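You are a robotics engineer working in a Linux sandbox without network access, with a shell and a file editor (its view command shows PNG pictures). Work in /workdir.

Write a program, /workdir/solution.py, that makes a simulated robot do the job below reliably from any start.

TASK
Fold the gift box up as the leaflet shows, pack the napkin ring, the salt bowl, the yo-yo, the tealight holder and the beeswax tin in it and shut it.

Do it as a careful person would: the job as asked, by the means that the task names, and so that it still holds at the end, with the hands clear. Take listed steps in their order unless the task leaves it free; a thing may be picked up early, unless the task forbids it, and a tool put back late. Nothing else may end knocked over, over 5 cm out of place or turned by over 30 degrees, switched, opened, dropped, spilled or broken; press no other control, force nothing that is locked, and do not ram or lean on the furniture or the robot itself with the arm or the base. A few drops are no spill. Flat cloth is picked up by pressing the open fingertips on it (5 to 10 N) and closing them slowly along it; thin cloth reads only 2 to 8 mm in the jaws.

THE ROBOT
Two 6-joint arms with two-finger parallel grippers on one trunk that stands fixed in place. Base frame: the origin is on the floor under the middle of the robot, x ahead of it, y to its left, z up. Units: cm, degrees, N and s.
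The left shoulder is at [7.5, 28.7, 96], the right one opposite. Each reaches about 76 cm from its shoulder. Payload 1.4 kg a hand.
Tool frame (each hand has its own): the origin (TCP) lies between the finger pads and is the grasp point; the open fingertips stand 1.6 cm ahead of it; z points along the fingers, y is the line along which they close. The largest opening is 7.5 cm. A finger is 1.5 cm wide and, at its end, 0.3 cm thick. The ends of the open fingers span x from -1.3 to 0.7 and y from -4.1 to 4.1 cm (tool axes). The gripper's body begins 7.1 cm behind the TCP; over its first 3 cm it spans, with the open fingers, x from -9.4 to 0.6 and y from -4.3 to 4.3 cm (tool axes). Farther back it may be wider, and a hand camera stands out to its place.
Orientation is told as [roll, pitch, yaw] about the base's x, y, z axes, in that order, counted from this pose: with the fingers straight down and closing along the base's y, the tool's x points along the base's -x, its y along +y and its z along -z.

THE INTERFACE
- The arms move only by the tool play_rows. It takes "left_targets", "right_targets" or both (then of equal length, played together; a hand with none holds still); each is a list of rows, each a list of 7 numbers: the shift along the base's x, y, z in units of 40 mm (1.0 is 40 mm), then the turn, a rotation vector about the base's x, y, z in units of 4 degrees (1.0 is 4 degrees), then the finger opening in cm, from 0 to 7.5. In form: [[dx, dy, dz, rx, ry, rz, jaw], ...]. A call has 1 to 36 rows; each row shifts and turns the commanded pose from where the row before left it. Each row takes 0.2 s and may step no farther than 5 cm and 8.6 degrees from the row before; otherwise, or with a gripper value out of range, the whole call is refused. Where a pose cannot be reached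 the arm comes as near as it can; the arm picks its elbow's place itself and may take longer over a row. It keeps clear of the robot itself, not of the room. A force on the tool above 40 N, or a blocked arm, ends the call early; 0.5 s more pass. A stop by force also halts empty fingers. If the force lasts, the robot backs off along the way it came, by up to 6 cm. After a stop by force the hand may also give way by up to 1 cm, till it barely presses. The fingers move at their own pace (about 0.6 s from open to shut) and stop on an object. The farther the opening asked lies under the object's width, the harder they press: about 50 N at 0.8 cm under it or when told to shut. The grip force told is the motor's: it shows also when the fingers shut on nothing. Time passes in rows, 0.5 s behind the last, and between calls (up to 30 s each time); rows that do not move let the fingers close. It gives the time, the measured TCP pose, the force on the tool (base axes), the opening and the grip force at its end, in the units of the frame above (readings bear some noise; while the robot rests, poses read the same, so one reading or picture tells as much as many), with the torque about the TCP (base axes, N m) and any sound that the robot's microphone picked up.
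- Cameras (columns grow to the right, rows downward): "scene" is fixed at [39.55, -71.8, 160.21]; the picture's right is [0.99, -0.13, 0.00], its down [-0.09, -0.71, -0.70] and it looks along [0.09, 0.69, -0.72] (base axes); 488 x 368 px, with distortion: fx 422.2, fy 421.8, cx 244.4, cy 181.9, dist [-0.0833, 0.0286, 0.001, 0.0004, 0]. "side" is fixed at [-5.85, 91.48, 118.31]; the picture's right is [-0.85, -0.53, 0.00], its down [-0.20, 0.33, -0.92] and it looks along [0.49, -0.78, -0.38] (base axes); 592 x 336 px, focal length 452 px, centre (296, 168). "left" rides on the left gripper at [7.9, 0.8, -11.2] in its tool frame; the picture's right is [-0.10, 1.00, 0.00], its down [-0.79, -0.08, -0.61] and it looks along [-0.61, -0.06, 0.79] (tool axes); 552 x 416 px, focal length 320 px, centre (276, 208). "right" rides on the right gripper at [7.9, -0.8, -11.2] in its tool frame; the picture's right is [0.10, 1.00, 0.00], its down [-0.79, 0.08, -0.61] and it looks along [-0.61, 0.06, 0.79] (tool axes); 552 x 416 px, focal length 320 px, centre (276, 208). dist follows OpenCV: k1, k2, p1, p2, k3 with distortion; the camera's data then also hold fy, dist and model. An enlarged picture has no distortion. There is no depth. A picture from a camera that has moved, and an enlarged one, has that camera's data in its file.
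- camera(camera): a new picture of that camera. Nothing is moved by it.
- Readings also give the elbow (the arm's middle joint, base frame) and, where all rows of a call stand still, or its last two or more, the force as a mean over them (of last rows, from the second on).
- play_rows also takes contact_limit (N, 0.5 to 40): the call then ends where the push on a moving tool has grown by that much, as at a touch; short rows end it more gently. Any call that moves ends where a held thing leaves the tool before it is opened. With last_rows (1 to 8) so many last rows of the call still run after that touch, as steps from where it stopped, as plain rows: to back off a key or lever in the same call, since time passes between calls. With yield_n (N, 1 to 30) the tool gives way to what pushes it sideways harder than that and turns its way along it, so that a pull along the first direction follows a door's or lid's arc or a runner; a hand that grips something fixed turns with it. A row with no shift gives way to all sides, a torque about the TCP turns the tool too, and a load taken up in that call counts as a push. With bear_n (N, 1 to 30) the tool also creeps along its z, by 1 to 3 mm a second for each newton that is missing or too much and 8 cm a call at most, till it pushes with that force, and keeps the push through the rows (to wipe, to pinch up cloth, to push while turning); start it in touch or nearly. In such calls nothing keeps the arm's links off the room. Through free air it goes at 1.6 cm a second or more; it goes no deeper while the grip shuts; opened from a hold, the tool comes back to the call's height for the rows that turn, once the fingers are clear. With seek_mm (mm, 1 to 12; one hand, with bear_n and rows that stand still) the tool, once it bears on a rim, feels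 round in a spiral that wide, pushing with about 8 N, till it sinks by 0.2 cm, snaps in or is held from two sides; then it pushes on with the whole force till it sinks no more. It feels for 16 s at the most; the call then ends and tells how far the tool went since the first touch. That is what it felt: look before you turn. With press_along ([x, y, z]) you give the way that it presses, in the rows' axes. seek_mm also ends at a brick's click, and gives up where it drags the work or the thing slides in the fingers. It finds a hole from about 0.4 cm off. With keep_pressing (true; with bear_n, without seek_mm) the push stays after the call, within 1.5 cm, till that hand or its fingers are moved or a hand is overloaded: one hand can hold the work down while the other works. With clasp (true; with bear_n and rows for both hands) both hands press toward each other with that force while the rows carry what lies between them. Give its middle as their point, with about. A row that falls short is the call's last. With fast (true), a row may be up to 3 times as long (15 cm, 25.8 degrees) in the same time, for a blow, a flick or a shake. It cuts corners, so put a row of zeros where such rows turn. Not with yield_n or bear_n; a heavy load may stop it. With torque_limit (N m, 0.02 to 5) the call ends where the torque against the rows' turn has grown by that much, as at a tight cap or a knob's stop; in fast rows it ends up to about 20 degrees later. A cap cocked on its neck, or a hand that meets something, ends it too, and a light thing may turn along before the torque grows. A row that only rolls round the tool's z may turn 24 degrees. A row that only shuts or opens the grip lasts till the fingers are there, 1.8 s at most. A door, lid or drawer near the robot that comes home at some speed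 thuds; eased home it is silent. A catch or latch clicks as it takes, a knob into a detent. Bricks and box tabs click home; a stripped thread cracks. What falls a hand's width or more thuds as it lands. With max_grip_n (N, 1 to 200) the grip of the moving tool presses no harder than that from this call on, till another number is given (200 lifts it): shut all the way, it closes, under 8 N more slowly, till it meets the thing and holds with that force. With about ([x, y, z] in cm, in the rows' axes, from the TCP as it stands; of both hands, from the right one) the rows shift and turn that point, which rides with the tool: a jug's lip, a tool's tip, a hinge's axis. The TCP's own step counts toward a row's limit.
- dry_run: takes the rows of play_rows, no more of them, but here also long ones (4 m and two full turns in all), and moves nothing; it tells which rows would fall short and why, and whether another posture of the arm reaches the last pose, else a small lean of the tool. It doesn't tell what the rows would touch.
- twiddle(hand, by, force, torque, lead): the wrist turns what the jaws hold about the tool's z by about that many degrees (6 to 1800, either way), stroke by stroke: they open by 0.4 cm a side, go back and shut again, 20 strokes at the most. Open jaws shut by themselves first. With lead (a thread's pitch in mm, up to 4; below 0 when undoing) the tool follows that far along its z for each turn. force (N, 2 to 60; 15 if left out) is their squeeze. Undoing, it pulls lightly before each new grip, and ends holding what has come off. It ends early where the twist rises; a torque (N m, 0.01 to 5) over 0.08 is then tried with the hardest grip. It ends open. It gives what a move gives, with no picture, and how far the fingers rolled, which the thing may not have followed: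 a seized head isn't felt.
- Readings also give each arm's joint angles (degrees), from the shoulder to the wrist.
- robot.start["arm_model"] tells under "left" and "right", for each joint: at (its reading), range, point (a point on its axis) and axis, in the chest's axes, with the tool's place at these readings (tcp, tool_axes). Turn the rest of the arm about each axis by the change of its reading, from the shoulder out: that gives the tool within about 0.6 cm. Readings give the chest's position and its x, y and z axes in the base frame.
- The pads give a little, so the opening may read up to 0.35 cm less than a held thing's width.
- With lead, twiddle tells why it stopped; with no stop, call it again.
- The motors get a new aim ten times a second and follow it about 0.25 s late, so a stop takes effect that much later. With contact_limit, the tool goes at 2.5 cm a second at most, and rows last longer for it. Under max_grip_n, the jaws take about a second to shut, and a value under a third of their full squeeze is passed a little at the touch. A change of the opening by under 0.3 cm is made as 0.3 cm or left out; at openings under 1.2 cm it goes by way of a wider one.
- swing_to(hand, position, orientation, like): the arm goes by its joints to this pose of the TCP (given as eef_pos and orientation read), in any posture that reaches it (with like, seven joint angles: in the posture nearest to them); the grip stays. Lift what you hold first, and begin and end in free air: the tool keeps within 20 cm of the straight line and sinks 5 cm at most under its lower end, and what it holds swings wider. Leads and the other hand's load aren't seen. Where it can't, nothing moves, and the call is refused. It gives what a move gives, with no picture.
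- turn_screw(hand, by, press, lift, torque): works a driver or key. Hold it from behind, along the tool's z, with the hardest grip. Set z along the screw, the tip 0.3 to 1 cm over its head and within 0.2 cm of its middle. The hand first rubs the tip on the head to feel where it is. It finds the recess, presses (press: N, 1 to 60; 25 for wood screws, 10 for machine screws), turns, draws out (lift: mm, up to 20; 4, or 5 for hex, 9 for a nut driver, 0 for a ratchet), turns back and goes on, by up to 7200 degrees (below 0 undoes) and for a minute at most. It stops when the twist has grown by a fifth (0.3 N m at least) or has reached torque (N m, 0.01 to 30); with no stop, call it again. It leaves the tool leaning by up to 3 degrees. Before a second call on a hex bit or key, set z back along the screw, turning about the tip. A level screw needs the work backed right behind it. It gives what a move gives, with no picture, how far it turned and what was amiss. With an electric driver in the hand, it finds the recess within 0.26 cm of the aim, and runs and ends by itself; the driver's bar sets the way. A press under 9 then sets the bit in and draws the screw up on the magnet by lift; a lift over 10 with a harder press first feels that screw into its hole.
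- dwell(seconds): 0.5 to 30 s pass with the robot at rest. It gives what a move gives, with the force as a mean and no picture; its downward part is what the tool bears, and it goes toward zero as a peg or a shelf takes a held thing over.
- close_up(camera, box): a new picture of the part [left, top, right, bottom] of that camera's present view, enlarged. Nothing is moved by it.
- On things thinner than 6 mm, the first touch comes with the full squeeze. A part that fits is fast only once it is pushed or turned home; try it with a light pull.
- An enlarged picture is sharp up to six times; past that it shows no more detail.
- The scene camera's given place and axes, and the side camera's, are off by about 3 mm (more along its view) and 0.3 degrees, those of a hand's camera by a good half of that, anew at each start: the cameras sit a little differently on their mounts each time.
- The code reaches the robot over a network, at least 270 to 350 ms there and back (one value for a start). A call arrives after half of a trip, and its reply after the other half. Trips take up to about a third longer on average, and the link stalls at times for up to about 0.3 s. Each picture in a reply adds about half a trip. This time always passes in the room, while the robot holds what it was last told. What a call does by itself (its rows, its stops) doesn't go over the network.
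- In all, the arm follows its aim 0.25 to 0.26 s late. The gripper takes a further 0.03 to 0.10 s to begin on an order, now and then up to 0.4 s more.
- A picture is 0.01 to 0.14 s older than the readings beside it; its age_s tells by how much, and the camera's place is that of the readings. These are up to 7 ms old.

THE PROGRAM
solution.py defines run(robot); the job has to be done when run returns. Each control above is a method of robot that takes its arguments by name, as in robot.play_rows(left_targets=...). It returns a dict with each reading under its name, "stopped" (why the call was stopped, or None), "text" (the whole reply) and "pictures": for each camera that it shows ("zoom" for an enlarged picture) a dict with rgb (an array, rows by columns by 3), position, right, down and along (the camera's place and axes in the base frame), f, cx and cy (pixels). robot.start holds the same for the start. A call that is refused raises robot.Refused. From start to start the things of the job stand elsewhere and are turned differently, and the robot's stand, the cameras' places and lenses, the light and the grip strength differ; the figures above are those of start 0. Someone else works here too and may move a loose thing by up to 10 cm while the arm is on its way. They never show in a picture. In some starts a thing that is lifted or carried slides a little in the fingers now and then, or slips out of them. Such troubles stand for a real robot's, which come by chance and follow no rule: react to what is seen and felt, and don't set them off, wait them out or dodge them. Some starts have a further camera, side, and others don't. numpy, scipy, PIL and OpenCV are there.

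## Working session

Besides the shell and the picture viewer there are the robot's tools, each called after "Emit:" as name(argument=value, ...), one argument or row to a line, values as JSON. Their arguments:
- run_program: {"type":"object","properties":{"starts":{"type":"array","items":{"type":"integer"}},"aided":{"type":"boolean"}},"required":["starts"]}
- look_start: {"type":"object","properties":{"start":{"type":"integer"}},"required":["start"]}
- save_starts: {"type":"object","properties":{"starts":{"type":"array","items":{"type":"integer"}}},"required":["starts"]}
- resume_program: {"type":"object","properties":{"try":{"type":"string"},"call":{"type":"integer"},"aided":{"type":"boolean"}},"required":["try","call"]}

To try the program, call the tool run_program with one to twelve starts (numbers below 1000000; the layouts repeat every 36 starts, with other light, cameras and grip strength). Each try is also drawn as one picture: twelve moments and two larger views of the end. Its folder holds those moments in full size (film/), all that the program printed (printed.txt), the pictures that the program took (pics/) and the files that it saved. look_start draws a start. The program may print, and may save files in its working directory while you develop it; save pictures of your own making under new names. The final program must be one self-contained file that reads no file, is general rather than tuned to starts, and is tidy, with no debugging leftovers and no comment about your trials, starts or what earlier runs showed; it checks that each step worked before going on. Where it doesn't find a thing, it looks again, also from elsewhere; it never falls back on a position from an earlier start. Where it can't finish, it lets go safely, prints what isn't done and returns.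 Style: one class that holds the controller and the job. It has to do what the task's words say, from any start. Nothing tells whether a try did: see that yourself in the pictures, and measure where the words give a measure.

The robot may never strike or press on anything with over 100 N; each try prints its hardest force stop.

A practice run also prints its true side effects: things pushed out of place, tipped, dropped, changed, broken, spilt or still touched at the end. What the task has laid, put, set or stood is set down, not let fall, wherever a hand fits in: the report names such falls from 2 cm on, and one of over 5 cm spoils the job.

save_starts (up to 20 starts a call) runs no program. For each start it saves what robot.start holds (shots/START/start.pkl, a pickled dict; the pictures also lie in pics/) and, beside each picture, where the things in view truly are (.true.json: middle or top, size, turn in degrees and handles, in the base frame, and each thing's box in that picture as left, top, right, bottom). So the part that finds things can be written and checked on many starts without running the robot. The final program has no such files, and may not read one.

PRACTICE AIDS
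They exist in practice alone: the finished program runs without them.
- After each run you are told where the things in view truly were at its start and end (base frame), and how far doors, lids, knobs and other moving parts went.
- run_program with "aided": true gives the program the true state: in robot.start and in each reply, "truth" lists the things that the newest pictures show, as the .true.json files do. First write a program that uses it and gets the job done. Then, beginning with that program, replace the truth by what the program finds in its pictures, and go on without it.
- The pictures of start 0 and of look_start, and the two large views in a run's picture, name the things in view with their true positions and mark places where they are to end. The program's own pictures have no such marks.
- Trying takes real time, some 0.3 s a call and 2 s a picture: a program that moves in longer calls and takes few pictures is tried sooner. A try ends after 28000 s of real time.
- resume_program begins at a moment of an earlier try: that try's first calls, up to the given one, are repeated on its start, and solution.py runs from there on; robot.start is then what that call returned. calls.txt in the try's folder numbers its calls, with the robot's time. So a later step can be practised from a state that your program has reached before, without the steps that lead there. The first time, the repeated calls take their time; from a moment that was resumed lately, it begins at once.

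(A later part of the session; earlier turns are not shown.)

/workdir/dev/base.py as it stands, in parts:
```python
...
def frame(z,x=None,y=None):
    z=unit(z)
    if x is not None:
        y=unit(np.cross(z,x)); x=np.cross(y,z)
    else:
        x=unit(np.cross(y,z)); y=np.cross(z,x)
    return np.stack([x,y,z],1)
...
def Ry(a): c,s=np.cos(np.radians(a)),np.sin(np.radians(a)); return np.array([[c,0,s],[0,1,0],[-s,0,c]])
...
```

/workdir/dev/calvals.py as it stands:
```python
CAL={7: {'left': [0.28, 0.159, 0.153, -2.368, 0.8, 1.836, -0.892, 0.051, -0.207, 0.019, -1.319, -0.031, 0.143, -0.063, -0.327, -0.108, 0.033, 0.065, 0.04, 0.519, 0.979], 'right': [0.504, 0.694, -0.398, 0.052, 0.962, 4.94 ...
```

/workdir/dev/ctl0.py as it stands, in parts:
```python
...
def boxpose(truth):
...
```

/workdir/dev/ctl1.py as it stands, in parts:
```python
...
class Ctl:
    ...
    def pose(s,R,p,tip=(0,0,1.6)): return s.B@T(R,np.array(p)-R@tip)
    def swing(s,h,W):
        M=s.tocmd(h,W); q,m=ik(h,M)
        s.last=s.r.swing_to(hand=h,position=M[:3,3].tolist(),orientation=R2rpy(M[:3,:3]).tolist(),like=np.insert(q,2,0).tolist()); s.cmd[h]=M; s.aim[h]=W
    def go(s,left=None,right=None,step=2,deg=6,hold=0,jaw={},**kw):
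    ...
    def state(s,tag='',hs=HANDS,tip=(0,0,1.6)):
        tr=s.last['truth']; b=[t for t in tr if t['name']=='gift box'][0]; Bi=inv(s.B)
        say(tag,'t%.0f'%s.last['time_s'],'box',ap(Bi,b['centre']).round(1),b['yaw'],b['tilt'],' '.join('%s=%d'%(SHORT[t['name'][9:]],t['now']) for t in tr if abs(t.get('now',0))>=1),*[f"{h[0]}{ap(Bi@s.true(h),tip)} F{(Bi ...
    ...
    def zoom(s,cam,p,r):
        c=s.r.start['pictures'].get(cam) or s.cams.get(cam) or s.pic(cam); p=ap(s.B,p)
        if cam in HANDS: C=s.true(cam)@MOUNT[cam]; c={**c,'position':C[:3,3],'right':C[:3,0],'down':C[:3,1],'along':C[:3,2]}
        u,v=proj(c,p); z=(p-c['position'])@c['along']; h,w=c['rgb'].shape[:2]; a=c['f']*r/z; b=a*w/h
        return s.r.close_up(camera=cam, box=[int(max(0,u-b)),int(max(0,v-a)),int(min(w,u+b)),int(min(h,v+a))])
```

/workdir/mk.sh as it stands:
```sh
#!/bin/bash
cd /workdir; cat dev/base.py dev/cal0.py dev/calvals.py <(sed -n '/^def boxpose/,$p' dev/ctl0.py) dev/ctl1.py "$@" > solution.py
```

```bash
cd /workdir && cat dev/vis0.py dev/cal0.py dev/ctl0.py dev/e8.py mock.py mont.py lg.sh showtruth.py
```

```text
from scipy.ndimage import map_coordinates, gaussian_filter
HALF=np.array([(3.3,-19.83),(3.5,-20.12),(6.5,-20.12),(6.7,-19.83),(8.58,-19.83),(8.86,-15.25),(8.86,-14.6),(9.25,-14.6),(9.25,-9.95),(9.15,-9.65),(9.15,-9.33),(9.46,-9.33),(9.46,-15.21),(12.83,-15.21),(13.84,-13.19),(13.84,-9.33),(14.03,-9.33),(14.03,9.33),(13.84,9.33),(13.84,13.02),(12.84,15.04),(9.45,15.04),(9.45,9.33),(9.14,9.33),(9.14,14.55),(8.74,14.55),(8.74,15.18),(9.97,15.64),(11.19,16.83),(12.79,19.66),(12.79,30.66),(8.74,32.24),(8.74,32.91),(8.22,32.91),(7.04,36.97)])
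SLOT=np.array([(3.21,-9.09),(3.21,-8.68),(6.83,-8.68),(6.83,-9.09)])
def outline(half=None,slot=None,step=0.5,counts=None):
    half=HALF if half is None else half; slot=SLOT if slot is None else slot
    P=[];D=[]
    ref=(np.vstack([HALF,HALF[::-1]*(-1,1)]),SLOT,SLOT[::-1]*(-1,1))
    for poly,p0 in zip((np.vstack([half,half[::-1]*(-1,1)]),slot,slot[::-1]*(-1,1)),ref):
        for a,b,a0,b0 in zip(poly,np.roll(poly,-1,0),p0,np.roll(p0,-1,0)):
            L=np.linalg.norm(b0-a0); n=int(round(L/step))
            if L<0.45: continue
            for t in (np.arange(n)+0.5)/n: P.append([*(a+t*(b-a)),0.3]); D.append([*unit(b-a),0])
    return np.array(P),np.array(D)
def handmask(h,uv):
    u=uv[:,0] if h=='left' else 552-uv[:,0]; v=uv[:,1]
    top=np.interp(u,[45,52,120,165,186,210,213,275,280,350,352,372,400,490,535,540],[420,310,250,200,162,162,340,340,300,298,146,146,190,258,310,420])
    return (v<top)&(uv[:,0]>3)&(uv[:,0]<549)&(v>3)&(v<412)
def pin(C,P,c):
    p=ap(inv(C),P); return p[:,:2]/np.maximum(p[:,2:],1)*c['f']+(c['cx'],c['cy'])
def edges(g,uv,n,R):
    t=np.arange(-R-1,R+1.01,0.5); X=uv[:,None]+t[None,:,None]*n[:,None]-0.5
    v=map_coordinates(g,[X[...,1],X[...,0]],order=1,mode='nearest'); d=v[:,:-2]-v[:,2:]; t=t[1:-1]
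    k=1+np.argmax((d*(1-0.4*np.abs(t)/R))[:,1:-1],1); i=np.arange(len(k)); a,b,c=d[i,k-1],d[i,k],d[i,k+1]
    return t[k]+0.5*np.clip(0.5*(a-c)/np.minimum(a-2*b+c,-1e-6),-1,1),b
def nudge(C,x): return C@T(rv(np.radians(x[3:6])),x[:3])
def fitcam(c,h,C0,radii=(30,20,12,6,3,2)):
    P,D=outline(); rgb=c['rgb'].astype(float); g=gaussian_filter(rgb[...,0]*0.7+rgb[...,1]*0.3,0.7); x=np.zeros(6)
    for R in radii:
        C=nudge(C0,x); uv=pin(C,P,c); t=pin(C,P+0.01*D,c)-uv; t/=np.linalg.norm(t,axis=1)[:,None]; n=np.stack([-t[:,1],t[:,0]],1)
        off,st=edges(g,uv,n,R); m=uv+off[:,None]*n; ok=handmask(h,uv)&handmask(h,m)&(st>10)
        f=lambda x: np.r_[np.sum((pin(nudge(C0,x),P[ok],c)-m[ok])*n[ok],1),x/[1,1,1,3,3,3]*R/4]
        sol=least_squares(f,x,loss='cauchy',f_scale=R/6); x=sol.x
    r=sol.fun[:-6]; cov=np.linalg.inv(sol.jac.T@sol.jac)
    return nudge(C0,x),dict(ok=ok,m=m,n=n,r=r,sd=np.sqrt(np.diag(cov)),vis=handmask(h,uv).sum(),inl=(abs(r)<0.7).sum())
def grav(h,q):
    L=chain(h,q); g=SG[h]
    ax=[(0,0,-g),(0,1,0),(0,1,0),(0,1,0),(0,0,g),(-g,0,0)]
    ms=[(1,1.3,(0,0,13)),(2,0.85,(12,0,5)),(3,0.5,(6,0,5)),(4,0.4,(0,0,0)),(5,0.8,(6,0,0))]
    P=[(k,m*0.0981,ap(L[k],p)) for k,m,p in ms]; out=np.zeros(6)
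    for j in range(1,5):
        a=L[j][:3,:3]@ax[j]; d=sum(m*(p-L[j][:3,3]) for k,m,p in P if k>=j); out[j]=d[0]*a[1]-d[1]*a[0]
    return out
def calfk(h,q,x):
    dq=x[:6].copy(); dq[1:5]+=x[17:21]*grav(h,q)[1:5]; o=np.array((6,30*SG[h],96))
    return T(p=o)@nudge(np.eye(4),x[6:12])@T(p=-o)@nudge(fk(h,q+dq),np.r_[x[12:17],0])
PRIOR=np.array([0,0,0,0,0,0, 0,0,0, 0,-1.2,0, 0,0,0,0,0, 0.06,0.03,0.45,0.7])
PSD=np.array([0.6,1,1,2.5,1.5,3, 1,0.5,0.5, 0.2,0.6,0.2, 0.17,0.17,0.25,0.17,0.17, 0.04,0.1,0.3,0.5])
HANDS=('left','right')
class Ctl:
    def __init__(s,robot):
        s.r=robot; s.last=robot.start; s.jaw={h:7.5 for h in HANDS}
        s.cmd={h:s.read(h) for h in HANDS}; s.log=[]
    def read(s,h): return T(rpy2R(s.last[h+'_orientation']),s.last[h+'_eef_pos'])
    def q(s,h): return np.array(s.last[h+'_joint angles'])[J]
    def swing(s,h,M):
        q,m=ik(h,M)
        s.last=s.r.swing_to(hand=h,position=M[:3,3].tolist(),orientation=R2rpy(M[:3,:3]).tolist(),like=np.insert(q,2,0).tolist()); s.cmd[h]=M.copy()
    def move(s,h,M,step=3,deg=6,hold=0,**kw):
        d=M[:3,3]-s.cmd[h][:3,3]; w=np.degrees(lg(M[:3,:3]@s.cmd[h][:3,:3].T))
        n=int(max(1,np.ceil(np.linalg.norm(d)/step),np.ceil(np.linalg.norm(w)/deg)))
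        s.last=s.r.play_rows(**{h+'_targets':[[*(d/n/4),*(w/n/4),s.jaw[h]]]*n+[[0]*6+[s.jaw[h]]]*hold},**kw); s.cmd[h]=M.copy()
    def pic(s,h):
        r=s.r.camera(camera=h); c=r['pictures'][h]
        s.log.append(dict(h=h,c=c,st={k:v for k,v in s.last.items() if k!='pictures'},cmd={k:v.copy() for k,v in s.cmd.items()},truth=r.get('truth')))
        return c
def boxpose(truth):
    d={t['name']:t for t in truth}; c=np.array(d['gift box']['centre'])
    ref={'left side':(-9.15,0),'right side':(9.15,0),'front wall':(0,-9.65),'back wall':(0,9.65)}
    ref2={'left side':(-11.62,0),'right side':(11.62,0),'front wall':(0,-12.12),'back wall':(0,12.11),'inner wall':(0,-17.67),'wall top':(0,-14.92),'left front ear':(-11.6,-12.25),'right front ear':(11.6,-12.25),'left back ear':(-11.6,12.07),'left lid wing':(-10.61,24.03)}
    A=[(0,0)];B=[c[:2]]
    flat=all(abs(t.get('now',0))<1 for t in truth)
    for k,v in ref.items():
        if 'gift box '+k in d: A.append(v);B.append(d['gift box '+k]['pivot'][:2])
    for k,v in ref2.items():
        if flat and 'gift box '+k in d: A.append(v);B.append(d['gift box '+k]['centre'][:2])
    A=np.array(A)@[1,1j];B=np.array(B)@[1,1j]
    y=np.angle(np.sum((B-B.mean())*np.conj(A-A.mean()))) if len(A)>2 else np.radians(d['gift box']['yaw']); o=B.mean()-A.mean()*np.exp(1j*y)
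    return T(Rz(np.degrees(y)),(o.real,o.imag,74.0))
def run(robot):
    s=Ctl(robot,CAL[7])
    Rr=frame((0,0.8,-1),x=(-0.1,-1,0)); Rl=frame((0,0,-1),x=(0,1,0))  # tool y = +box x
    s.swing('left',s.pose(Rl,(-11,5,10))); s.swing('right',s.pose(Rr,(-8,-22,6)))
    P=lambda roll,xi,z,w: s.pose(Ry(roll)@Rl,(xi,5,z),(0,w/2,1.6))
    def ang(): return [t['now'] for t in s.last['truth'] if t['name']=='gift box left side'][0]
    def st(t):
        w=s.last['left_gripper_width']; M=inv(s.B)@s.true('left'); b=s.last['truth'][0]
        say(t,'ang',ang(),'w',w,s.last['left_gripper_force'],'roll %.0f'%np.degrees(np.arcsin(-M[2,1])),ap(inv(s.B),b['centre']).round(1),b['tilt'],ap(M,(0,w/2,1.6)).round(1))
    r0=-4
    for F in (8,8,8,8,8,8):
        s.B=boxpose(s.last['truth'])
        s.go(left=P(r0,-7.1,1.5,7.5),jaw={'left':7.5},hold=1)
        s.go(left=P(r0,-7.1,-2,7.5),step=0.5)
        s.go(left=P(r0,-7.4,-2,6.6),jaw={'left':0},hold=3,max_grip_n=F)
        s.go(left=P(18,-7.4,-2,6.5),deg=8); st('roll'); a=ang()
        s.go(left=s.aim['left'],jaw={'left':7.5},hold=1)
        s.go(left=P(0,-7.1,5,7.5)); st('   up')
        if a>18: break
    else: return
    for r,w1 in ((0,5),(0,3),(0,1),(15,1),(30,1)):
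        s.B=boxpose(s.last['truth'])
        s.go(left=P(0,-7.5,1.5,7.5),jaw={'left':7.5},hold=1,max_grip_n=15)
        s.go(left=P(5,-7.7,-1.5,7.5),step=0.5)
        for w,rr in ((6,15),(5,30),(4,30),(3,25),(2,(25+r)/2),(1,r)):
            if w>=w1: s.go(left=P(rr,-8.5,-1.5,w),jaw={'left':w},hold=1)
            if w==w1: st(' close')
        s.zoom('right',(-10,5,2),5)
        s.go(left=P(0,-6.5,1,7.5),jaw={'left':7.5},hold=1,step=0.5); s.go(left=P(0,-6.5,6,7.5),hold=1); st('free')
    s.last=robot.dwell(seconds=30); st('later')
"""Kinematic stand-in: checks that solution.py runs and stays within the joint limits."""
import sys,os,json,glob,pickle,runpy
exec(open('/workdir/dev/base.py').read())
class Mock:
    class Refused(Exception): pass
    def __init__(s,n):
        s.start=pickle.load(open(f'/workdir/shots/{n}/start.pkl','rb')); d={}
        for f in glob.glob(f'/workdir/shots/{n}/pics/*.true.json'):
            for t in json.load(open(f))['things']: d[t['name']]=t
        s.start['truth']=list(d.values()); s.st=dict(s.start); s.n=0
    def out(s): s.n+=1; return dict(s.st)
    def swing_to(s,hand,position,orientation,like=None):
        q,m=ik(hand,T(rpy2R(orientation),position))
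        if m<0: raise s.Refused(f'swing {hand} {q} {m}')
        s.st[hand+'_eef_pos']=position; s.st[hand+'_orientation']=orientation; return s.out()
    def play_rows(s,**k):
        for h in SG:
            for r in k.get(h+'_targets',[]):
                r=np.array(r); assert np.linalg.norm(r[:3])<=1.25 and np.linalg.norm(r[3:6])<=2.15,r
                s.st[h+'_eef_pos']=(s.st[h+'_eef_pos']+r[:3]*4).tolist(); s.st[h+'_orientation']=R2rpy(rv(np.radians(r[3:6]*4))@rpy2R(s.st[h+'_orientation'])).tolist(); s.st[h+'_gripper_width']=r[6]
        return s.out()
    def __getattr__(s,a): return lambda **k: s.out()
os.makedirs('/tmp/mock',exist_ok=True); os.chdir('/tmp/mock')
m=Mock(int(sys.argv[1]))
try: runpy.run_path('/workdir/solution.py')['run'](m); print('mock ok',m.n,'calls')
except Exception:
    import traceback; print(''.join(traceback.format_exc().splitlines(True)[-9:])); os.system('tail -2 log.txt')
import cv2, numpy as np, sys
import json,os
def rd(f):
    i=cv2.imread(f); j=f[:-4]+'.json'
    if os.path.exists(j) and json.load(open(j))['down'][2]>0: i=i[::-1,::-1].copy()
    return i
def mont(files,out,cols=3,w=None):
    ims=[rd(f) if isinstance(f,str) else f for f in files]
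    if w: ims=[cv2.resize(i,(w,int(i.shape[0]*w/i.shape[1])),interpolation=cv2.INTER_AREA) for i in ims]
    H=max(i.shape[0] for i in ims);W=max(i.shape[1] for i in ims)
    rows=(len(ims)+cols-1)//cols
    g=np.zeros((rows*H,cols*W,3),np.uint8)
    for k,i in enumerate(ims):
        i=i.copy()
        if isinstance(files[k],str): cv2.putText(i,files[k].split('/')[-1][:-4],(3,14),0,0.5,(0,255,255),1)
        g[k//cols*H:k//cols*H+i.shape[0],k%cols*W:k%cols*W+i.shape[1]]=i
    cv2.imwrite(out,g)
if __name__=='__main__':
    mont(sys.argv[3:],'pics/m.png',int(sys.argv[1]),int(sys.argv[2]) or None)
#!/bin/bash
cd /workdir; d=$(ls -d runs/* | tail -1); echo $d; cut -c1-220 $d/log.txt | grep -v -e "joint angles" -e elbow -e chest
import json,glob,sys,pickle
for s in map(int,sys.argv[1:]):
    d={}
    for f in glob.glob(f'shots/{s}/pics/*.true.json'):
        for t in json.load(open(f))['things']:
            t.pop('box',None); d[t['name']]=t
    print('=====',s)
    for k,t in d.items(): print(t)
```

View /workdir/start0/pics/000_scene.png

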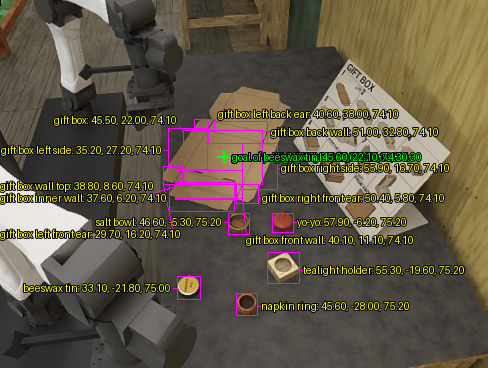

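```bash
cd /workdir && ls pics runs dev; python3 showtruth.py 7 | cut -c1-420; cat dev/calvals.py; ls runs/018_start7 runs/018_start7/pics | head -40
```

```text
dev:
a1.py
a2.py
a3.py
a4.py
a5.py
base.py
cal0.py
cal1.pkl
cal2.pkl
calvals.py
ctl0.py
ctl1.py
e1.py
e2.py
e3.py
e4.py
e5.py
e6.py
e7.py
e8.py
vis0.py

pics:
grid0.png
grid1.png
grid2.png
leaf.png
m.png

runs:
003_start0
004_start0
005_start0
006_start1
006_start7
007_start7
008_start7
009_start7
010_start7
011_start7
012_start7
013_start7
014_start7
015_start7
016_start7
017_start7
018_start7
===== 7
{'name': 'gift box', 'centre': [42.7, 7.7, 74.1], 'size': [18.3, 19.3, 0.3], 'yaw': 23.0, 'tilt': 0, 'foot_top_z': [74.0, 74.3]}
{'name': 'napkin ring', 'centre': [27.1, -15.5, 75.2], 'size': [4.6, 4.4, 2.4], 'yaw': 51.0, 'tilt': 0, 'foot_top_z': [74.0, 76.4]}
{'name': 'gift box inside', 'top': [42.7, 7.9, 74.3], 'size': [15.6, 15.6], 'yaw': 23.0}
{'name': 'salt bowl', 'centre': [35.4, -21.7, 75.2], 'size': [5.4, 5.1, 2.3], 'yaw': -157.0, 'tilt': 0, 'foot_top_z': [74.0, 76.3]}
{'name': 'yo-yo', 'centre': [56.1, -23.1, 75.2], 'size': [5.2, 5.2, 2.4], 'yaw': 11.0, 'tilt': 0, 'foot_top_z': [74.0, 76.4]}
{'name': 'tealight holder', 'centre': [25.9, -23.5, 75.2], 'size': [5.4, 5.4, 2.4], 'yaw': -94.0, 'tilt': 0, 'foot_top_z': [74.0, 76.4]}
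{'name': 'beeswax tin', 'centre': [42.2, -41.3, 75.0], 'size': [5.0, 5.0, 2.0], 'yaw': 75.0, 'tilt': 0, 'foot_top_z': [74.0, 76.0]}
{'name': 'gift box left side', 'centre': [32.1, 3.1, 74.1], 'moves': 'turns', 'axis': [-0.4, 0.92, 0.0], 'pivot': [34.3, 4.1, 74.1], 'now': 0.0, 'shut_open': [90.0, 0.0]}
{'name': 'gift box left front ear', 'centre': [37.0, -8.1, 74.1], 'handles': [[38.8, -9.8, 74.1]], 'moves': 'turns', 'axis': [-0.92, -0.4, 0.0], 'pivot': [35.7, -5.5, 74.1], 'now': -0.0, 'shut_open': [90.0, 0.0]}
{'name': 'gift box left back ear', 'centre': [27.3, 14.2, 74.1], 'handles': [[27.4, 16.5, 74.1]], 'moves': 'turns', 'axis': [0.92, 0.4, 0.0], 'pivot': [28.3, 11.6, 74.1], 'now': 0.0, 'shut_open': [90.0, 0.0]}
{'name': 'gift box front wall', 'centre': [47.6, -3.4, 74.1], 'moves': 'turns', 'axis': [-0.92, -0.4, 0.0], 'pivot': [46.6, -1.2, 74.1], 'now': -0.0, 'shut_open': [90.0, 0.0]}
{'name': 'gift box back wall', 'centre': [37.9, 18.8, 74.1], 'moves': 'turns', 'axis': [0.92, 0.4, 0.0], 'pivot': [38.9, 16.6, 74.1], 'now': -0.0, 'shut_open': [90.0, 0.0]}
{'name': 'gift box wall top', 'centre': [48.7, -6.0, 74.1], 'moves': 'turns', 'axis': [-0.92, -0.4, 0.0], 'pivot': [48.5, -5.7, 74.1], 'now': -0.0, 'shut_open': [90.0, 0.0]}
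{'name': 'gift box inner wall', 'centre': [49.8, -8.5, 74.1], 'handles': [[50.4, -10.0, 74.1]], 'moves': 'turns', 'axis': [-0.92, -0.4, 0.0], 'pivot': [48.8, -6.3, 74.1], 'now': 0.0, 'shut_open': [90.0, 0.0]}
{'name': 'gift box left lid wing', 'centre': [23.5, 25.6, 74.1], 'handles': [[21.8, 26.1, 74.1]], 'moves': 'turns', 'axis': [-0.4, 0.92, 0.0], 'pivot': [25.3, 26.0, 74.1], 'now': 0.0, 'shut_open': [90.0, 0.0]}
{'name': 'gift box right side', 'centre': [53.4, 12.3, 74.1], 'moves': 'turns', 'axis': [0.4, -0.92, 0.0], 'pivot': [51.1, 11.3, 74.1], 'now': 0.0, 'shut_open': [90.0, 0.0]}
CAL={7: {'left': [0.28, 0.159, 0.153, -2.368, 0.8, 1.836, -0.892, 0.051, -0.207, 0.019, -1.319, -0.031, 0.143, -0.063, -0.327, -0.108, 0.033, 0.065, 0.04, 0.519, 0.979], 'right': [0.504, 0.694, -0.398, 0.052, 0.962, 4.941, 0.211, -0.246, -0.426, 0.088, -1.859, 0.057, -0.107, 0.09, -0.214, 0.117, -0.107, 0.054, 0.178, 0.247, 1.1]}, 1: {'left': [0.492, -0.26, 1.055, 2.609, 0.536, 0.973, 1.634, 0.037, -0.429, -0.054, -1.257, -0.055, -0.185, -0.019, 0.056, 0.031, 0.025, 0.076, -0.026, 0.722, 1.323], 'right': [0.063, 1.085, -0.238, -2.628, 0.372, 2.226, -0.945, -0.079, 0.232, 0.025, -1.134, 0.007, 0.035, -0.06, 0.022, -0.027, 0.021, 0.021, 0.062, 0.275, 1.154]}}
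runs/018_start7:
calls.txt
film
film.png
log.txt
pics
printed.txt
solution.py

runs/018_start7/pics:
000_left.json
000_left.png
000_right.json
000_right.png
000_scene.json
000_scene.png
000_side.json
000_side.png
```

```bash
cd /workdir && ls shots/7/pics; python3 mont.py 2 0 shots/7/pics/*scene.png shots/7/pics/*side.png shots/7/pics/*left.png shots/7/pics/*right.png
```

```text
000_left.json
000_left.png
000_left.true.json
000_right.json
000_right.png
000_right.true.json
000_scene.json
000_scene.png
000_scene.true.json
000_side.json
000_side.png
000_side.true.json
```

View /workdir/pics/m.png

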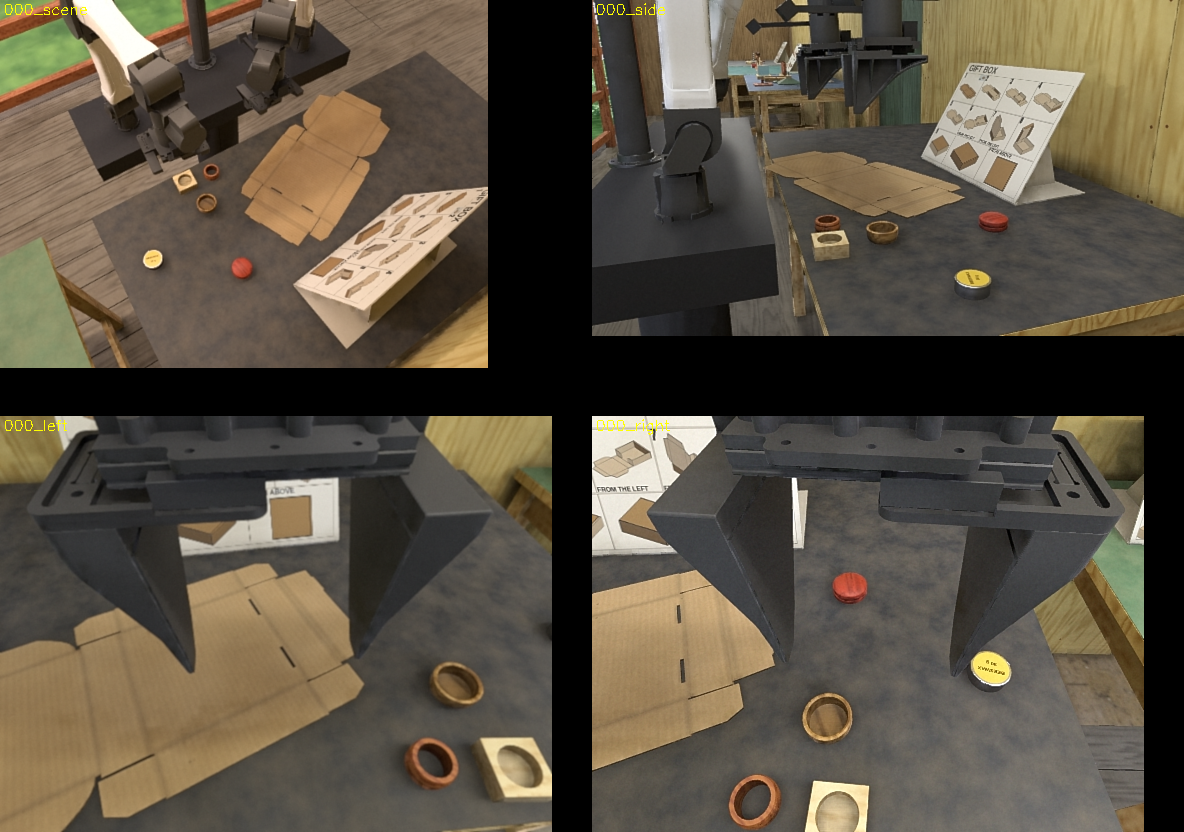

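View /workdir/pics/leaf.png

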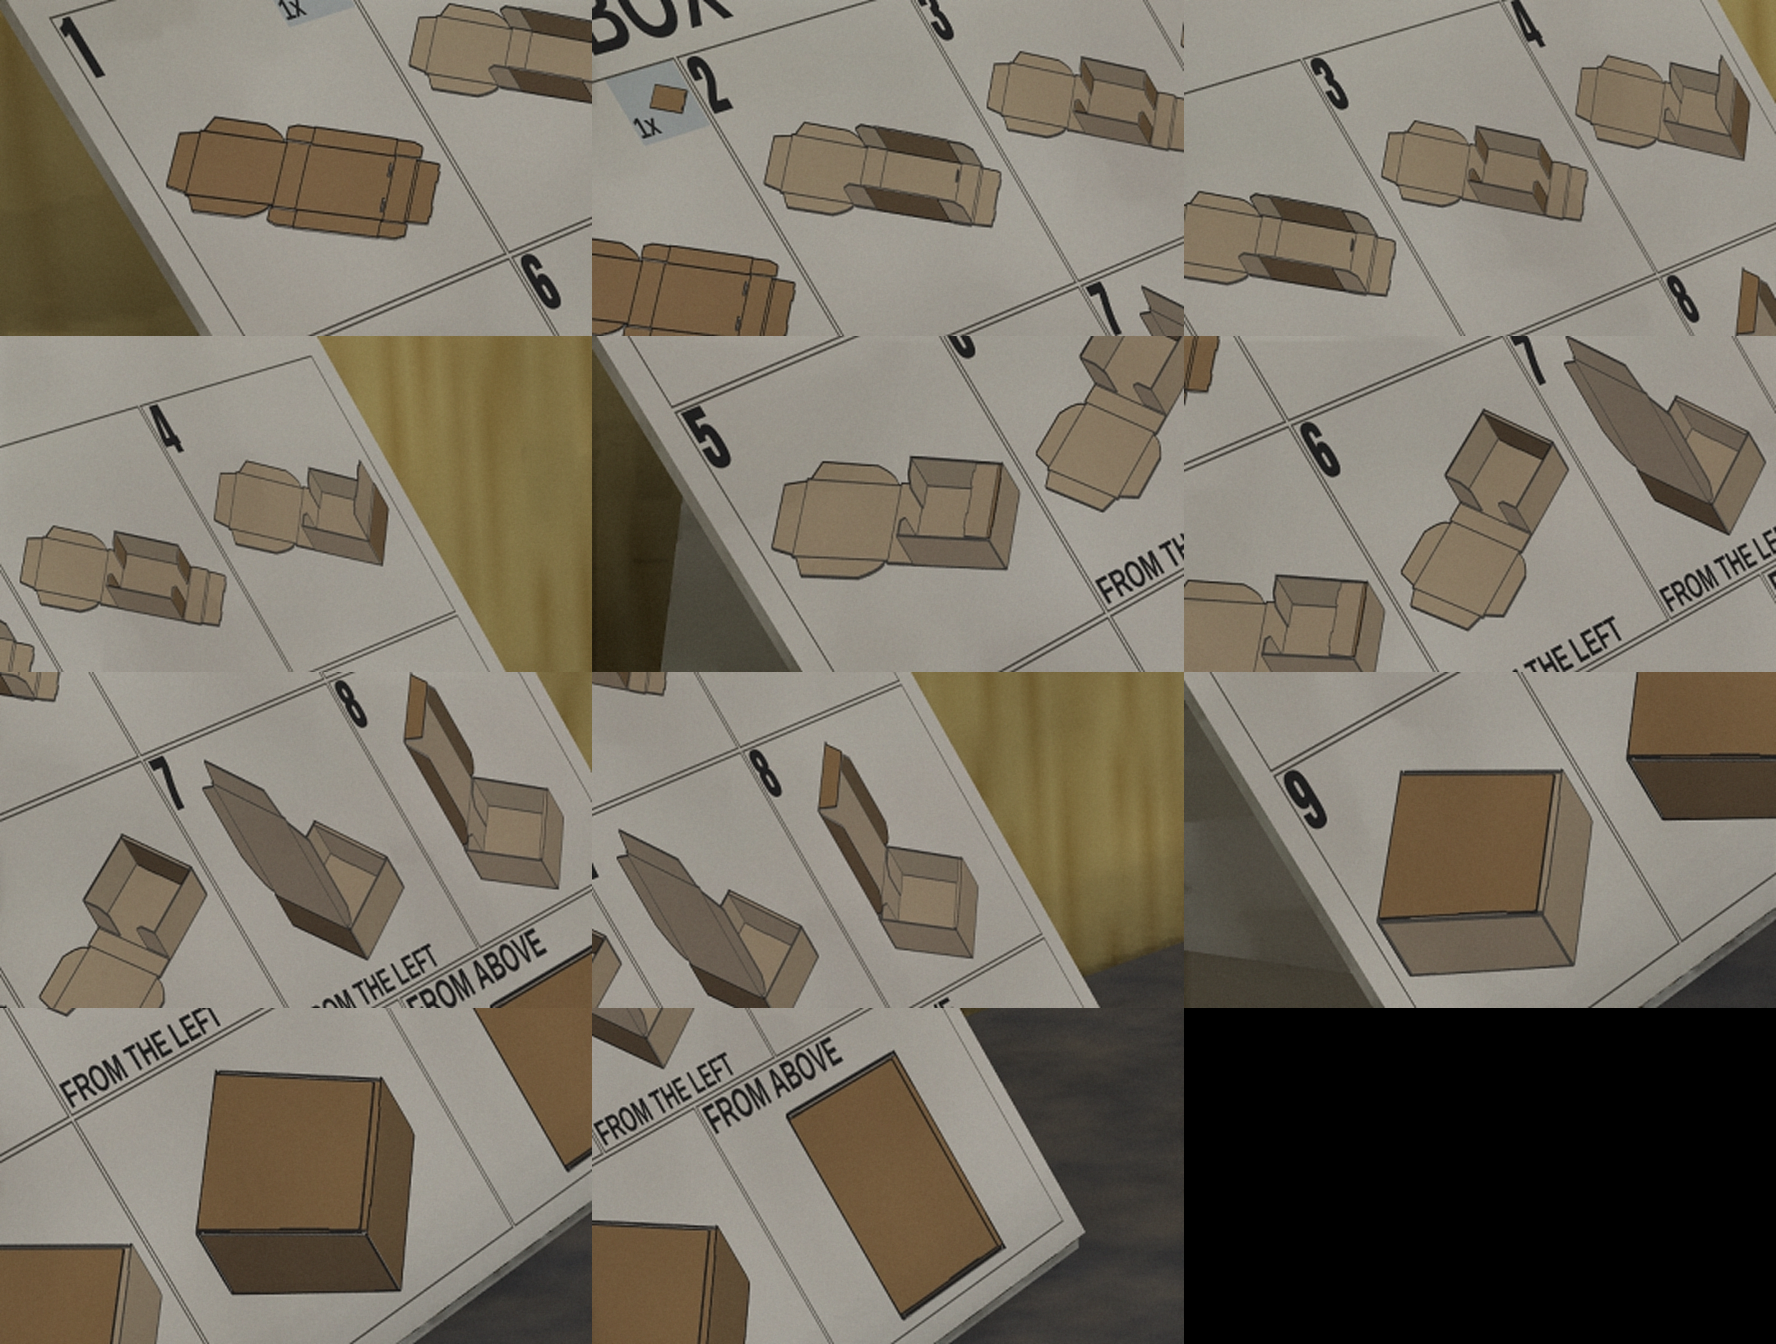

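```bash
cd /workdir && cat > dev/e9.py <<'E'
def run(robot):
    s=Ctl(robot,CAL[7])
    Rh=frame((-0.1,-0.15,-1),x=(-1,0,0)); Rh=frame((0,0,-1),x=(-1,0,0))
    def RP(lean): return Ry(-lean)@frame((0,0,-1),x=(0,-1,0))   # tool y = -box x : finger +y is outer/lower
    tip=(0,3.75,1.7)
    P=lambda lean,x,z,y=-3: s.pose(RP(lean),(x,y,z),tip)
    def ang(): return [t['now'] for t in s.last['truth'] if t['name']=='gift box left side'][0]
    st=lambda t: s.state(t,('right',),tip)
    s.swing('left',s.pose(Rh,(5,-1,8))); s.swing('right',P(40,-16,8))
    s.go(left=s.pose(Rh,(5,-1,1.5))); s.go(left=s.pose(Rh,(5,-1,-2.5)),step=0.5); s.state('hold')
    for lean,dx in ((40,1.5),(40,2.5),(20,1.5),(20,2.5),(55,2)):
        s.go(right=P(lean,-14.8,1.5),hold=1); s.go(right=P(lean,-14.8,-0.5),step=0.5); st('down %d'%lean)
        s.go(right=P(lean,-14+dx,-0.4),step=0.5); st(' push')
        s.go(right=[P(lean,-14+dx,0.5),P(lean,-13.8+dx,1.5),P(lean,-13.4+dx,2.5)],step=1.1); st(' lift')
        if ang()>15: break
    else: return
    s.zoom('side',(-12,-3,1),7)
    s.go(right=P(lean,-16,2),step=1); st('free')
    for a in (45,70,90,105,120,140):
        a0=ang(); r=3.5
        arc=lambda a: P(min(70,max(110-a,25)),-9.15-r*np.cos(np.radians(a))-0.2*np.sin(np.radians(a)),r*np.sin(np.radians(a))+0.1)
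        s.go(right=[arc(b) for b in np.linspace(max(a0-15,10),a,5)],step=0.7,hold=2); st('bend %d'%a)
        s.go(right=[arc(b) for b in np.linspace(a,max(a-45,10),3)],step=0.7,hold=2); st('   free')
    s.last=robot.dwell(seconds=30); st('later')
E
./mk.sh dev/e9.py && python3 mock.py 7
```

```text
mock ok 24 calls
```

Emit:
run_program(
  starts=[7],
  aided=true,
)

```text
start 7: the program ran to its end; ended at 42 s after 24 calls; force stops 0; side effects: gift box is still touched; picture: runs/019_start7/film.png
truly, at the start (base frame, cm): gift box middle [42.7, 7.7, 74.1], turned 23.0 degrees; napkin ring middle [27.1, -15.5, 75.2], turned 51.0 degrees; gift box inside top [42.7, 7.9, 74.3], turned 23.0 degrees; salt bowl middle [35.4, -21.7, 75.2], turned -157.0 degrees; yo-yo middle [56.1, -23.1, 75.2], turned 11.0 degrees; tealight holder middle [25.9, -23.5, 75.2], turned -94.0 degrees; beeswax tin middle [42.2, -41.3, 75.0], turned 75.0 degrees; gift box left side middle [32.1, 3.1, 74.1], turned to 0.0 degrees (shut 90.0, open 0.0); gift box left front ear middle [37.0, -8.1, 74.1], turned to -0.0 degrees (shut 90.0, open 0.0); gift box left back ear middle [27.3, 14.2, 74.1], turned to 0.0 degrees (shut 90.0, open 0.0); gift box front wall middle [47.6, -3.4, 74.1], turned to -0.0 degrees (shut 90.0, open 0.0); gift box back wall middle [37.9, 18.8, 74.1], turned to -0.0 degrees (shut 90.0, open 0.0); gift box wall top middle [48.7, -6.0, 74.1], turned to -0.0 degrees (shut 90.0, open 0.0); gift box inner wall middle [49.8, -8.5, 74.1], turned to 0.0 degrees (shut 90.0, open 0.0); gift box left lid wing middle [23.5, 25.6, 74.1], turned to 0.0 degrees (shut 90.0, open 0.0); gift box right side middle [53.4, 12.3, 74.1], turned to 0.0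 degrees (shut 90.0, open 0.0)
truly, at the end (base frame, cm): gift box middle [43.1, 7.7, 74.1], turned 24.0 degrees; napkin ring middle [27.1, -15.5, 75.2], turned 51.0 degrees; gift box inside top [43.0, 7.9, 74.3], turned 24.0 degrees; salt bowl middle [35.4, -21.7, 75.2], turned -157.0 degrees; yo-yo middle [56.1, -23.1, 75.2], turned 11.0 degrees; tealight holder middle [25.9, -23.5, 75.2], turned -94.0 degrees; beeswax tin middle [42.2, -41.3, 75.0], turned 75.0 degrees; gift box right side middle [53.7, 12.5, 74.2], turned to 0.0 degrees (shut 90.0, open 0.0); gift box left side middle [32.5, 2.9, 74.1], turned to -0.0 degrees (shut 90.0, open 0.0); gift box left front ear middle [37.6, -8.2, 74.2], turned to 0.0 degrees (shut 90.0, open 0.0); gift box front wall middle [48.1, -3.3, 74.2], turned to 0.0 degrees (shut 90.0, open 0.0); gift box right front ear middle [58.7, 1.4, 74.2], turned to 0.0 degrees (shut 90.0, open 0.0); gift box back wall middle [38.1, 18.8, 74.1], turned to 0.0 degrees (shut 90.0, open 0.0); gift box right back ear middle [48.7, 23.5, 74.2], turned to 0.0 degrees (shut 90.0, open 0.0); gift box wall top middle [49.2, -5.9, 74.2], turned to -0.0 degrees (shut 90.0, open 0.0); gift box left back ear middle [27.5, 13.9, 74.2], turned to 0.1 degrees (shut 90.0, open 0.0)
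truly, parts that move: gift box left side turns from 90 (shut) to 0 (open) degrees: 0 at the start, 0 to 0 on the way, -0 at the end; gift box left front ear turns from 90 (shut) to 0 (open) degrees: -0 at the start, -0 to -0 on the way, 0 at the end; gift box left back ear turns from 90 (shut) to 0 (open) degrees: 0 at the start, 0 to 0.1 on the way, 0.1 at the end; gift box front wall turns from 90 (shut) to 0 (open) degrees: -0 at the start, -0 to -0 on the way, 0 at the end; gift box back wall turns from 90 (shut) to 0 (open) degrees: -0 at the start, -0 to -0 on the way, 0 at the end; gift box wall top turns from 90 (shut) to 0 (open) degrees: -0 at the start, -0 to -0 on the way, -0 at the end; gift box inner wall turns from 90 (shut) to 0 (open) degrees: 0 at the start, 0 to 0 on the way, -0 at the end; gift box left lid wing turns from 90 (shut) to 0 (open) degrees: 0 at the start, 0 to 0 on the way, 0 at the end
```

```bash
cd /workdir && ./lg.sh
```

```text
runs/019_start7
hold t7 box [-0.   0.   0.1] 23.0 0  l[ 5.31 -1.01  0.38] F[-0.5  1.1  9.1] r[-13.09  -2.79  10.74] F[ 0.2 -0.4  0.5]
down 40 t10 box [-0.   0.   0.1] 23.0 0  r[-14.71  -2.81   0.09] F[-2.5 -0.5  5.3]
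 push t12 box [-0.   0.   0.1] 23.0 0  r[-14.51  -2.95   0.07] F[-11.5   1.1  12.3]
 lift t14 box [ 0.1 -0.1  0.1] 24.0 0  r[-12.11  -2.82   2.26] F[ 2.5  1.  -1.5]
down 40 t17 box [ 0.1 -0.1  0.1] 24.0 0  r[-14.73  -3.     0.08] F[-1.9 -0.1  4.3]
 push t19 box [ 0.1 -0.1  0.1] 24.0 0  r[-14.49  -3.29   0.04] F[-12.7   0.3  15.9]
 lift t21 box [ 0.2 -0.1  0.1] 24.0 0  r[-11.27  -3.03   2.07] F[-1.1 -0.2 -1.5]
down 20 t24 box [ 0.2 -0.1  0.1] 24.0 0  r[-14.76  -2.78  -0.  ] F[-0.  -0.5  4.2]
 push t26 box [ 0.2 -0.1  0.1] 24.0 0  r[-14.64  -2.91  -0.05] F[-4.8  0.4  5.9]
 lift t28 box [ 0.2 -0.1  0.1] 24.0 0  r[-12.34  -2.75   2.  ] F[-0.6  0.4 -1.2]
down 20 t31 box [ 0.2 -0.1  0.1] 24.0 0  r[-14.86  -2.9   -0.02] F[-1.   0.2  3.1]
 push t33 box [ 0.2 -0.1  0.1] 24.0 0  r[-14.51  -3.16  -0.04] F[-7.4 -1.2  6. ]
 lift t34 box [ 0.3 -0.2  0.1] 24.0 0  r[-11.42  -2.68   2.05] F[-0.4 -0.5 -0.3]
down 55 t38 box [ 0.3 -0.2  0.1] 24.0 0  r[-14.83  -2.94   0.92] F[ 0.6 -0.4  1. ]
 push t40 box [ 0.3 -0.2  0.1] 24.0 0  r[-12.08  -2.9    1.04] F[-2.3  0.  -2.9]
 lift t41 box [ 0.3 -0.2  0.1] 24.0 0  r[-11.6   -2.91   3.58] F[ 0.6 -0.8 -1.6]
```

```bash
cd /workdir && cat > dev/e9.py <<'E'
def run(robot):
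    s=Ctl(robot,CAL[7])
    Rh=frame((0,0,-1),x=(-1,0,0))
    def RP(lean): return Ry(-lean)@frame((0,0,-1),x=(0,-1,0))   # tool y = -box x : finger +y is outer/lower
    tip=(0,3.75,1.7)
    P=lambda lean,x,z,y=-1: s.pose(RP(lean),(x,y,z),tip)
    def ang(): return [t['now'] for t in s.last['truth'] if t['name']=='gift box left side'][0]
    st=lambda t: s.state(t,('right',),tip)
    s.swing('left',s.pose(Rh,(5,0,8))); s.swing('right',P(40,-16,8))
    for lean in (45,30,15,5):
        s.B=boxpose(s.last['truth'])
        s.go(left=s.pose(Rh,(5,0,1.5)),right=P(lean,-14.6,1.5),hold=1)
        s.go(left=s.pose(Rh,(5,0,-2.5)),right=P(lean,-14.6,-2),step=0.5); st('down %d'%lean)
        s.go(left=s.pose(Rh,(1.5,0,-2.5)),right=P(lean,-14,-2),step=0.5); st(' drag'); s.state('    ',('left',))
        s.zoom('right',(-14.3,-1,0),1.5)
        for z in (0,0.5,1,1.5,2):
            s.go(right=P(lean,-13.5,z),step=2); st('  lift %.1f'%z)
        if ang()>15: break
        s.go(left=s.pose(Rh,(4.5,0,-1)),right=P(lean,-16,2),step=1);s.go(left=s.pose(Rh,(4.5,0,2)))
    else: return
    s.go(left=s.pose(Rh,(4.5,0,-2.5)),right=P(lean,-17,2),step=1); st('free')
    s.B=boxpose(s.last['truth'])
    for a in (45,70,90,105,120,140):
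        a0=ang(); r=3.5
        arc=lambda a: P(min(45,max(110-a,25)),-9.15-r*np.cos(np.radians(a))-0.2*np.sin(np.radians(a)),r*np.sin(np.radians(a))+0.1)
        s.go(right=[arc(b) for b in np.linspace(max(a0-15,10),a,5)],step=0.7,hold=2); st('bend %d'%a)
        s.go(right=[arc(b) for b in np.linspace(a,max(a-45,10),3)],step=0.7,hold=2); st('   free')
    s.last=robot.dwell(seconds=30); st('later')
E
./mk.sh dev/e9.py && python3 mock.py 7
```

```text
mock ok 46 calls
```

Emit:
run_program(
  starts=[7],
  aided=true,
)

```text
start 7: the program ran to its end; ended at 65 s after 46 calls; force stops 0; side effects: none; picture: runs/020_start7/film.png
truly, at the start (base frame, cm): gift box middle [42.7, 7.7, 74.1], turned 23.0 degrees; napkin ring middle [27.1, -15.5, 75.2], turned 51.0 degrees; gift box inside top [42.7, 7.9, 74.3], turned 23.0 degrees; salt bowl middle [35.4, -21.7, 75.2], turned -157.0 degrees; yo-yo middle [56.1, -23.1, 75.2], turned 11.0 degrees; tealight holder middle [25.9, -23.5, 75.2], turned -94.0 degrees; beeswax tin middle [42.2, -41.3, 75.0], turned 75.0 degrees; gift box left side middle [32.1, 3.1, 74.1], turned to 0.0 degrees (shut 90.0, open 0.0); gift box left front ear middle [37.0, -8.1, 74.1], turned to -0.0 degrees (shut 90.0, open 0.0); gift box left back ear middle [27.3, 14.2, 74.1], turned to 0.0 degrees (shut 90.0, open 0.0); gift box front wall middle [47.6, -3.4, 74.1], turned to -0.0 degrees (shut 90.0, open 0.0); gift box back wall middle [37.9, 18.8, 74.1], turned to -0.0 degrees (shut 90.0, open 0.0); gift box wall top middle [48.7, -6.0, 74.1], turned to -0.0 degrees (shut 90.0, open 0.0); gift box inner wall middle [49.8, -8.5, 74.1], turned to 0.0 degrees (shut 90.0, open 0.0); gift box left lid wing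 middle [23.5, 25.6, 74.1], turned to 0.0 degrees (shut 90.0, open 0.0); gift box right side middle [53.4, 12.3, 74.1], turned to 0.0 degrees (shut 90.0, open 0.0)
truly, at the end (base frame, cm): gift box middle [42.6, 7.5, 74.2], turned 23.0 degrees; napkin ring middle [27.1, -15.5, 75.2], turned 51.0 degrees; gift box inside top [42.5, 7.7, 74.3], turned 23.0 degrees; salt bowl middle [35.4, -21.7, 75.2], turned -157.0 degrees; yo-yo middle [56.1, -23.1, 75.2], turned 11.0 degrees; tealight holder middle [25.9, -23.5, 75.2], turned -94.0 degrees; beeswax tin middle [42.2, -41.3, 75.0], turned 75.0 degrees; gift box left side middle [31.9, 2.9, 74.2], turned to 0.1 degrees (shut 90.0, open 0.0); gift box right side middle [53.2, 12.1, 74.2], turned to 0.0 degrees (shut 90.0, open 0.0); gift box left front ear middle [36.8, -8.3, 74.2], turned to 0.0 degrees (shut 90.0, open 0.0); gift box back wall middle [37.8, 18.6, 74.2], turned to 0.0 degrees (shut 90.0, open 0.0); gift box right back ear middle [48.4, 23.2, 74.2], turned to 0.0 degrees (shut 90.0, open 0.0); gift box front wall middle [47.4, -3.6, 74.2], turned to 0.0 degrees (shut 90.0, open 0.0); gift box left back ear middle [27.1, 14.0, 74.2], turned to 0.0 degrees (shut 90.0, open 0.0); gift box right front ear middle [58.1, 0.9, 74.2], turned to 0.0 degrees (shut 90.0, open 0.0); gift box wall top middle [48.5, -6.2, 74.2], turned to -0.0 degrees (shut 90.0, open 0.0)
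truly, parts that move: gift box left side turns from 90 (shut) to 0 (open) degrees: 0 at the start, 0 to 0.1 on the way, 0.1 at the end; gift box left front ear turns from 90 (shut) to 0 (open) degrees: -0 at the start, -0 to -0 on the way, 0 at the end; gift box left back ear turns from 90 (shut) to 0 (open) degrees: 0 at the start, 0 to 0 on the way, 0 at the end; gift box front wall turns from 90 (shut) to 0 (open) degrees: -0 at the start, -0 to -0 on the way, 0 at the end; gift box back wall turns from 90 (shut) to 0 (open) degrees: -0 at the start, -0 to -0 on the way, 0 at the end; gift box wall top turns from 90 (shut) to 0 (open) degrees: -0 at the start, -0 to -0 on the way, -0 at the end; gift box inner wall turns from 90 (shut) to 0 (open) degrees: 0 at the start, 0 to 0 on the way, 0 at the end; gift box left lid wing turns from 90 (shut) to 0 (open) degrees: 0 at the start, 0 to 0 on the way, 0 at the end
```

```bash
cd /workdir && ./lg.sh
```

```text
runs/020_start7
down 45 t7 box [-0.   0.   0.1] 23.0 0  r[-14.52  -0.87  -0.01] F[-11.3  -0.4  16. ]
 drag t10 box [-0.   0.   0.1] 23.0 0  r[-14.52  -0.93  -0.03] F[-15.2  -0.8  19.2]
     t10 box [-0.   0.   0.1] 23.0 0  l[ 4.85 -0.09  0.5 ] F[ 6.5 -0.1 10.4]
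  lift 0.0 t11 box [-0.   0.   0.1] 23.0 0  r[-14.    -1.06   0.22] F[-2.4  0.3  4. ]
  lift 0.5 t12 box [-0.   0.   0.1] 23.0 0  r[-13.98  -1.1    0.26] F[-2.3  2.1  0. ]
  lift 1.0 t13 box [-0.   0.   0.1] 23.0 0  r[-13.62  -1.31   0.69] F[-0.4  0.6 -0.7]
  lift 1.5 t14 box [-0.   0.   0.1] 23.0 0  r[-13.46  -1.13   1.39] F[-0.3  0.8 -0.4]
  lift 2.0 t16 box [-0.1 -0.1  0.1] 23.0 0  r[-13.5   -1.19   1.85] F[-0.1  0.1 -2.4]
down 30 t23 box [-0.  -0.   0.1] 23.0 0  r[-14.52  -0.94  -0.03] F[-7.  -1.4 12.3]
 drag t25 box [-0.  -0.   0.1] 23.0 0  r[-14.46  -0.96  -0.06] F[-7.9  0.1 13.8]
     t25 box [-0.  -0.   0.1] 23.0 0  l[ 4.78 -0.19  0.5 ] F[ 4.8  1.1 10.9]
  lift 0.0 t27 box [-0.  -0.   0.1] 23.0 0  r[-14.13  -1.19   0.09] F[-1.1 -0.7  0.6]
  lift 0.5 t28 box [-0.  -0.   0.1] 23.0 0  r[-14.1   -1.17   0.13] F[-1.6  0.5 -0.2]
  lift 1.0 t29 box [-0.1  0.   0.1] 23.0 0  r[-13.97  -1.05   0.64] F[-0.5  1.3 -0.5]
  lift 1.5 t30 box [-0.1  0.   0.1] 23.0 0  r[-13.8   -0.93   1.21] F[ 0.3 -0.1  0. ]
  lift 2.0 t31 box [-0.1  0.   0.1] 23.0 0  r[-13.79  -0.92   1.67] F[ 1.6  0.4 -0.6]
down 15 t38 box [-0.   0.   0.1] 23.0 0  r[-14.52  -0.93  -0.11] F[-3.  -0.8 11.4]
 drag t40 box [-0.   0.   0.1] 23.0 0  r[-14.47  -0.95  -0.1 ] F[-3.  -0.  10.6]
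     t40 box [-0.   0.   0.1] 23.0 0  l[ 4.82 -0.23  0.52] F[ 5.6 -0.4 10.7]
  lift 0.0 t42 box [-0.  -0.1  0.1] 23.0 0  r[-13.64  -0.97   0.43] F[ 1.4  0.  -0.4]
  lift 0.5 t43 box [-0.  -0.1  0.1] 23.0 0  r[-13.52  -0.95   0.55] F[ 0.2 -0.4  0.2]
  lift 1.0 t44 box [-0.  -0.1  0.1] 23.0 0  r[-13.67  -1.04   0.69] F[ 0.2  1.2 -0.3]
  lift 1.5 t45 box [-0.  -0.1  0.1] 23.0 0  r[-13.72  -1.08   1.17] F[ 0.2  0.2 -0.6]
  lift 2.0 t46 box [-0.  -0.1  0.1] 23.0 0  r[-13.7   -1.06   1.71] F[ 0.1 -0.9  0.1]
down 5 t53 box [-0.  -0.   0.1] 23.0 0  r[-14.54  -0.89  -0.16] F[-0.9  0.   9.3]
 drag t56 box [-0.  -0.   0.1] 23.0 0  r[-14.51  -0.97  -0.16] F[-3.3 -0.1  7.8]
     t56 box [-0.  -0.   0.1] 23.0 0  l[ 4.93 -0.14  0.53] F[ 5.5  0.1 10.3]
  lift 0.0 t58 box [-0.  -0.   0.1] 23.0 0  r[-13.86  -0.89   0.33] F[-1.2 -0.1  0.6]
  lift 0.5 t59 box [-0.  -0.   0.1] 23.0 0  r[-13.6   -0.84   0.47] F[-0.2 -0.  -0.4]
  lift 1.0 t60 box [-0.  -0.   0.1] 23.0 0  r[-13.75  -0.93   0.66] F[ 1.6 -0.   0. ]
  lift 1.5 t61 box [-0.  -0.   0.1] 23.0 0  r[-13.77  -0.93   1.11] F[ 0.1  0.2 -0.7]
  lift 2.0 t62 box [-0.  -0.   0.1] 23.0 0  r[-13.8   -0.97   1.69] F[-0.4  0.3 -0.5]
```

```bash
cd /workdir && python3 mont.py 4 400 runs/020_start7/pics/*zoom.png
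```

```text
(no output)
```

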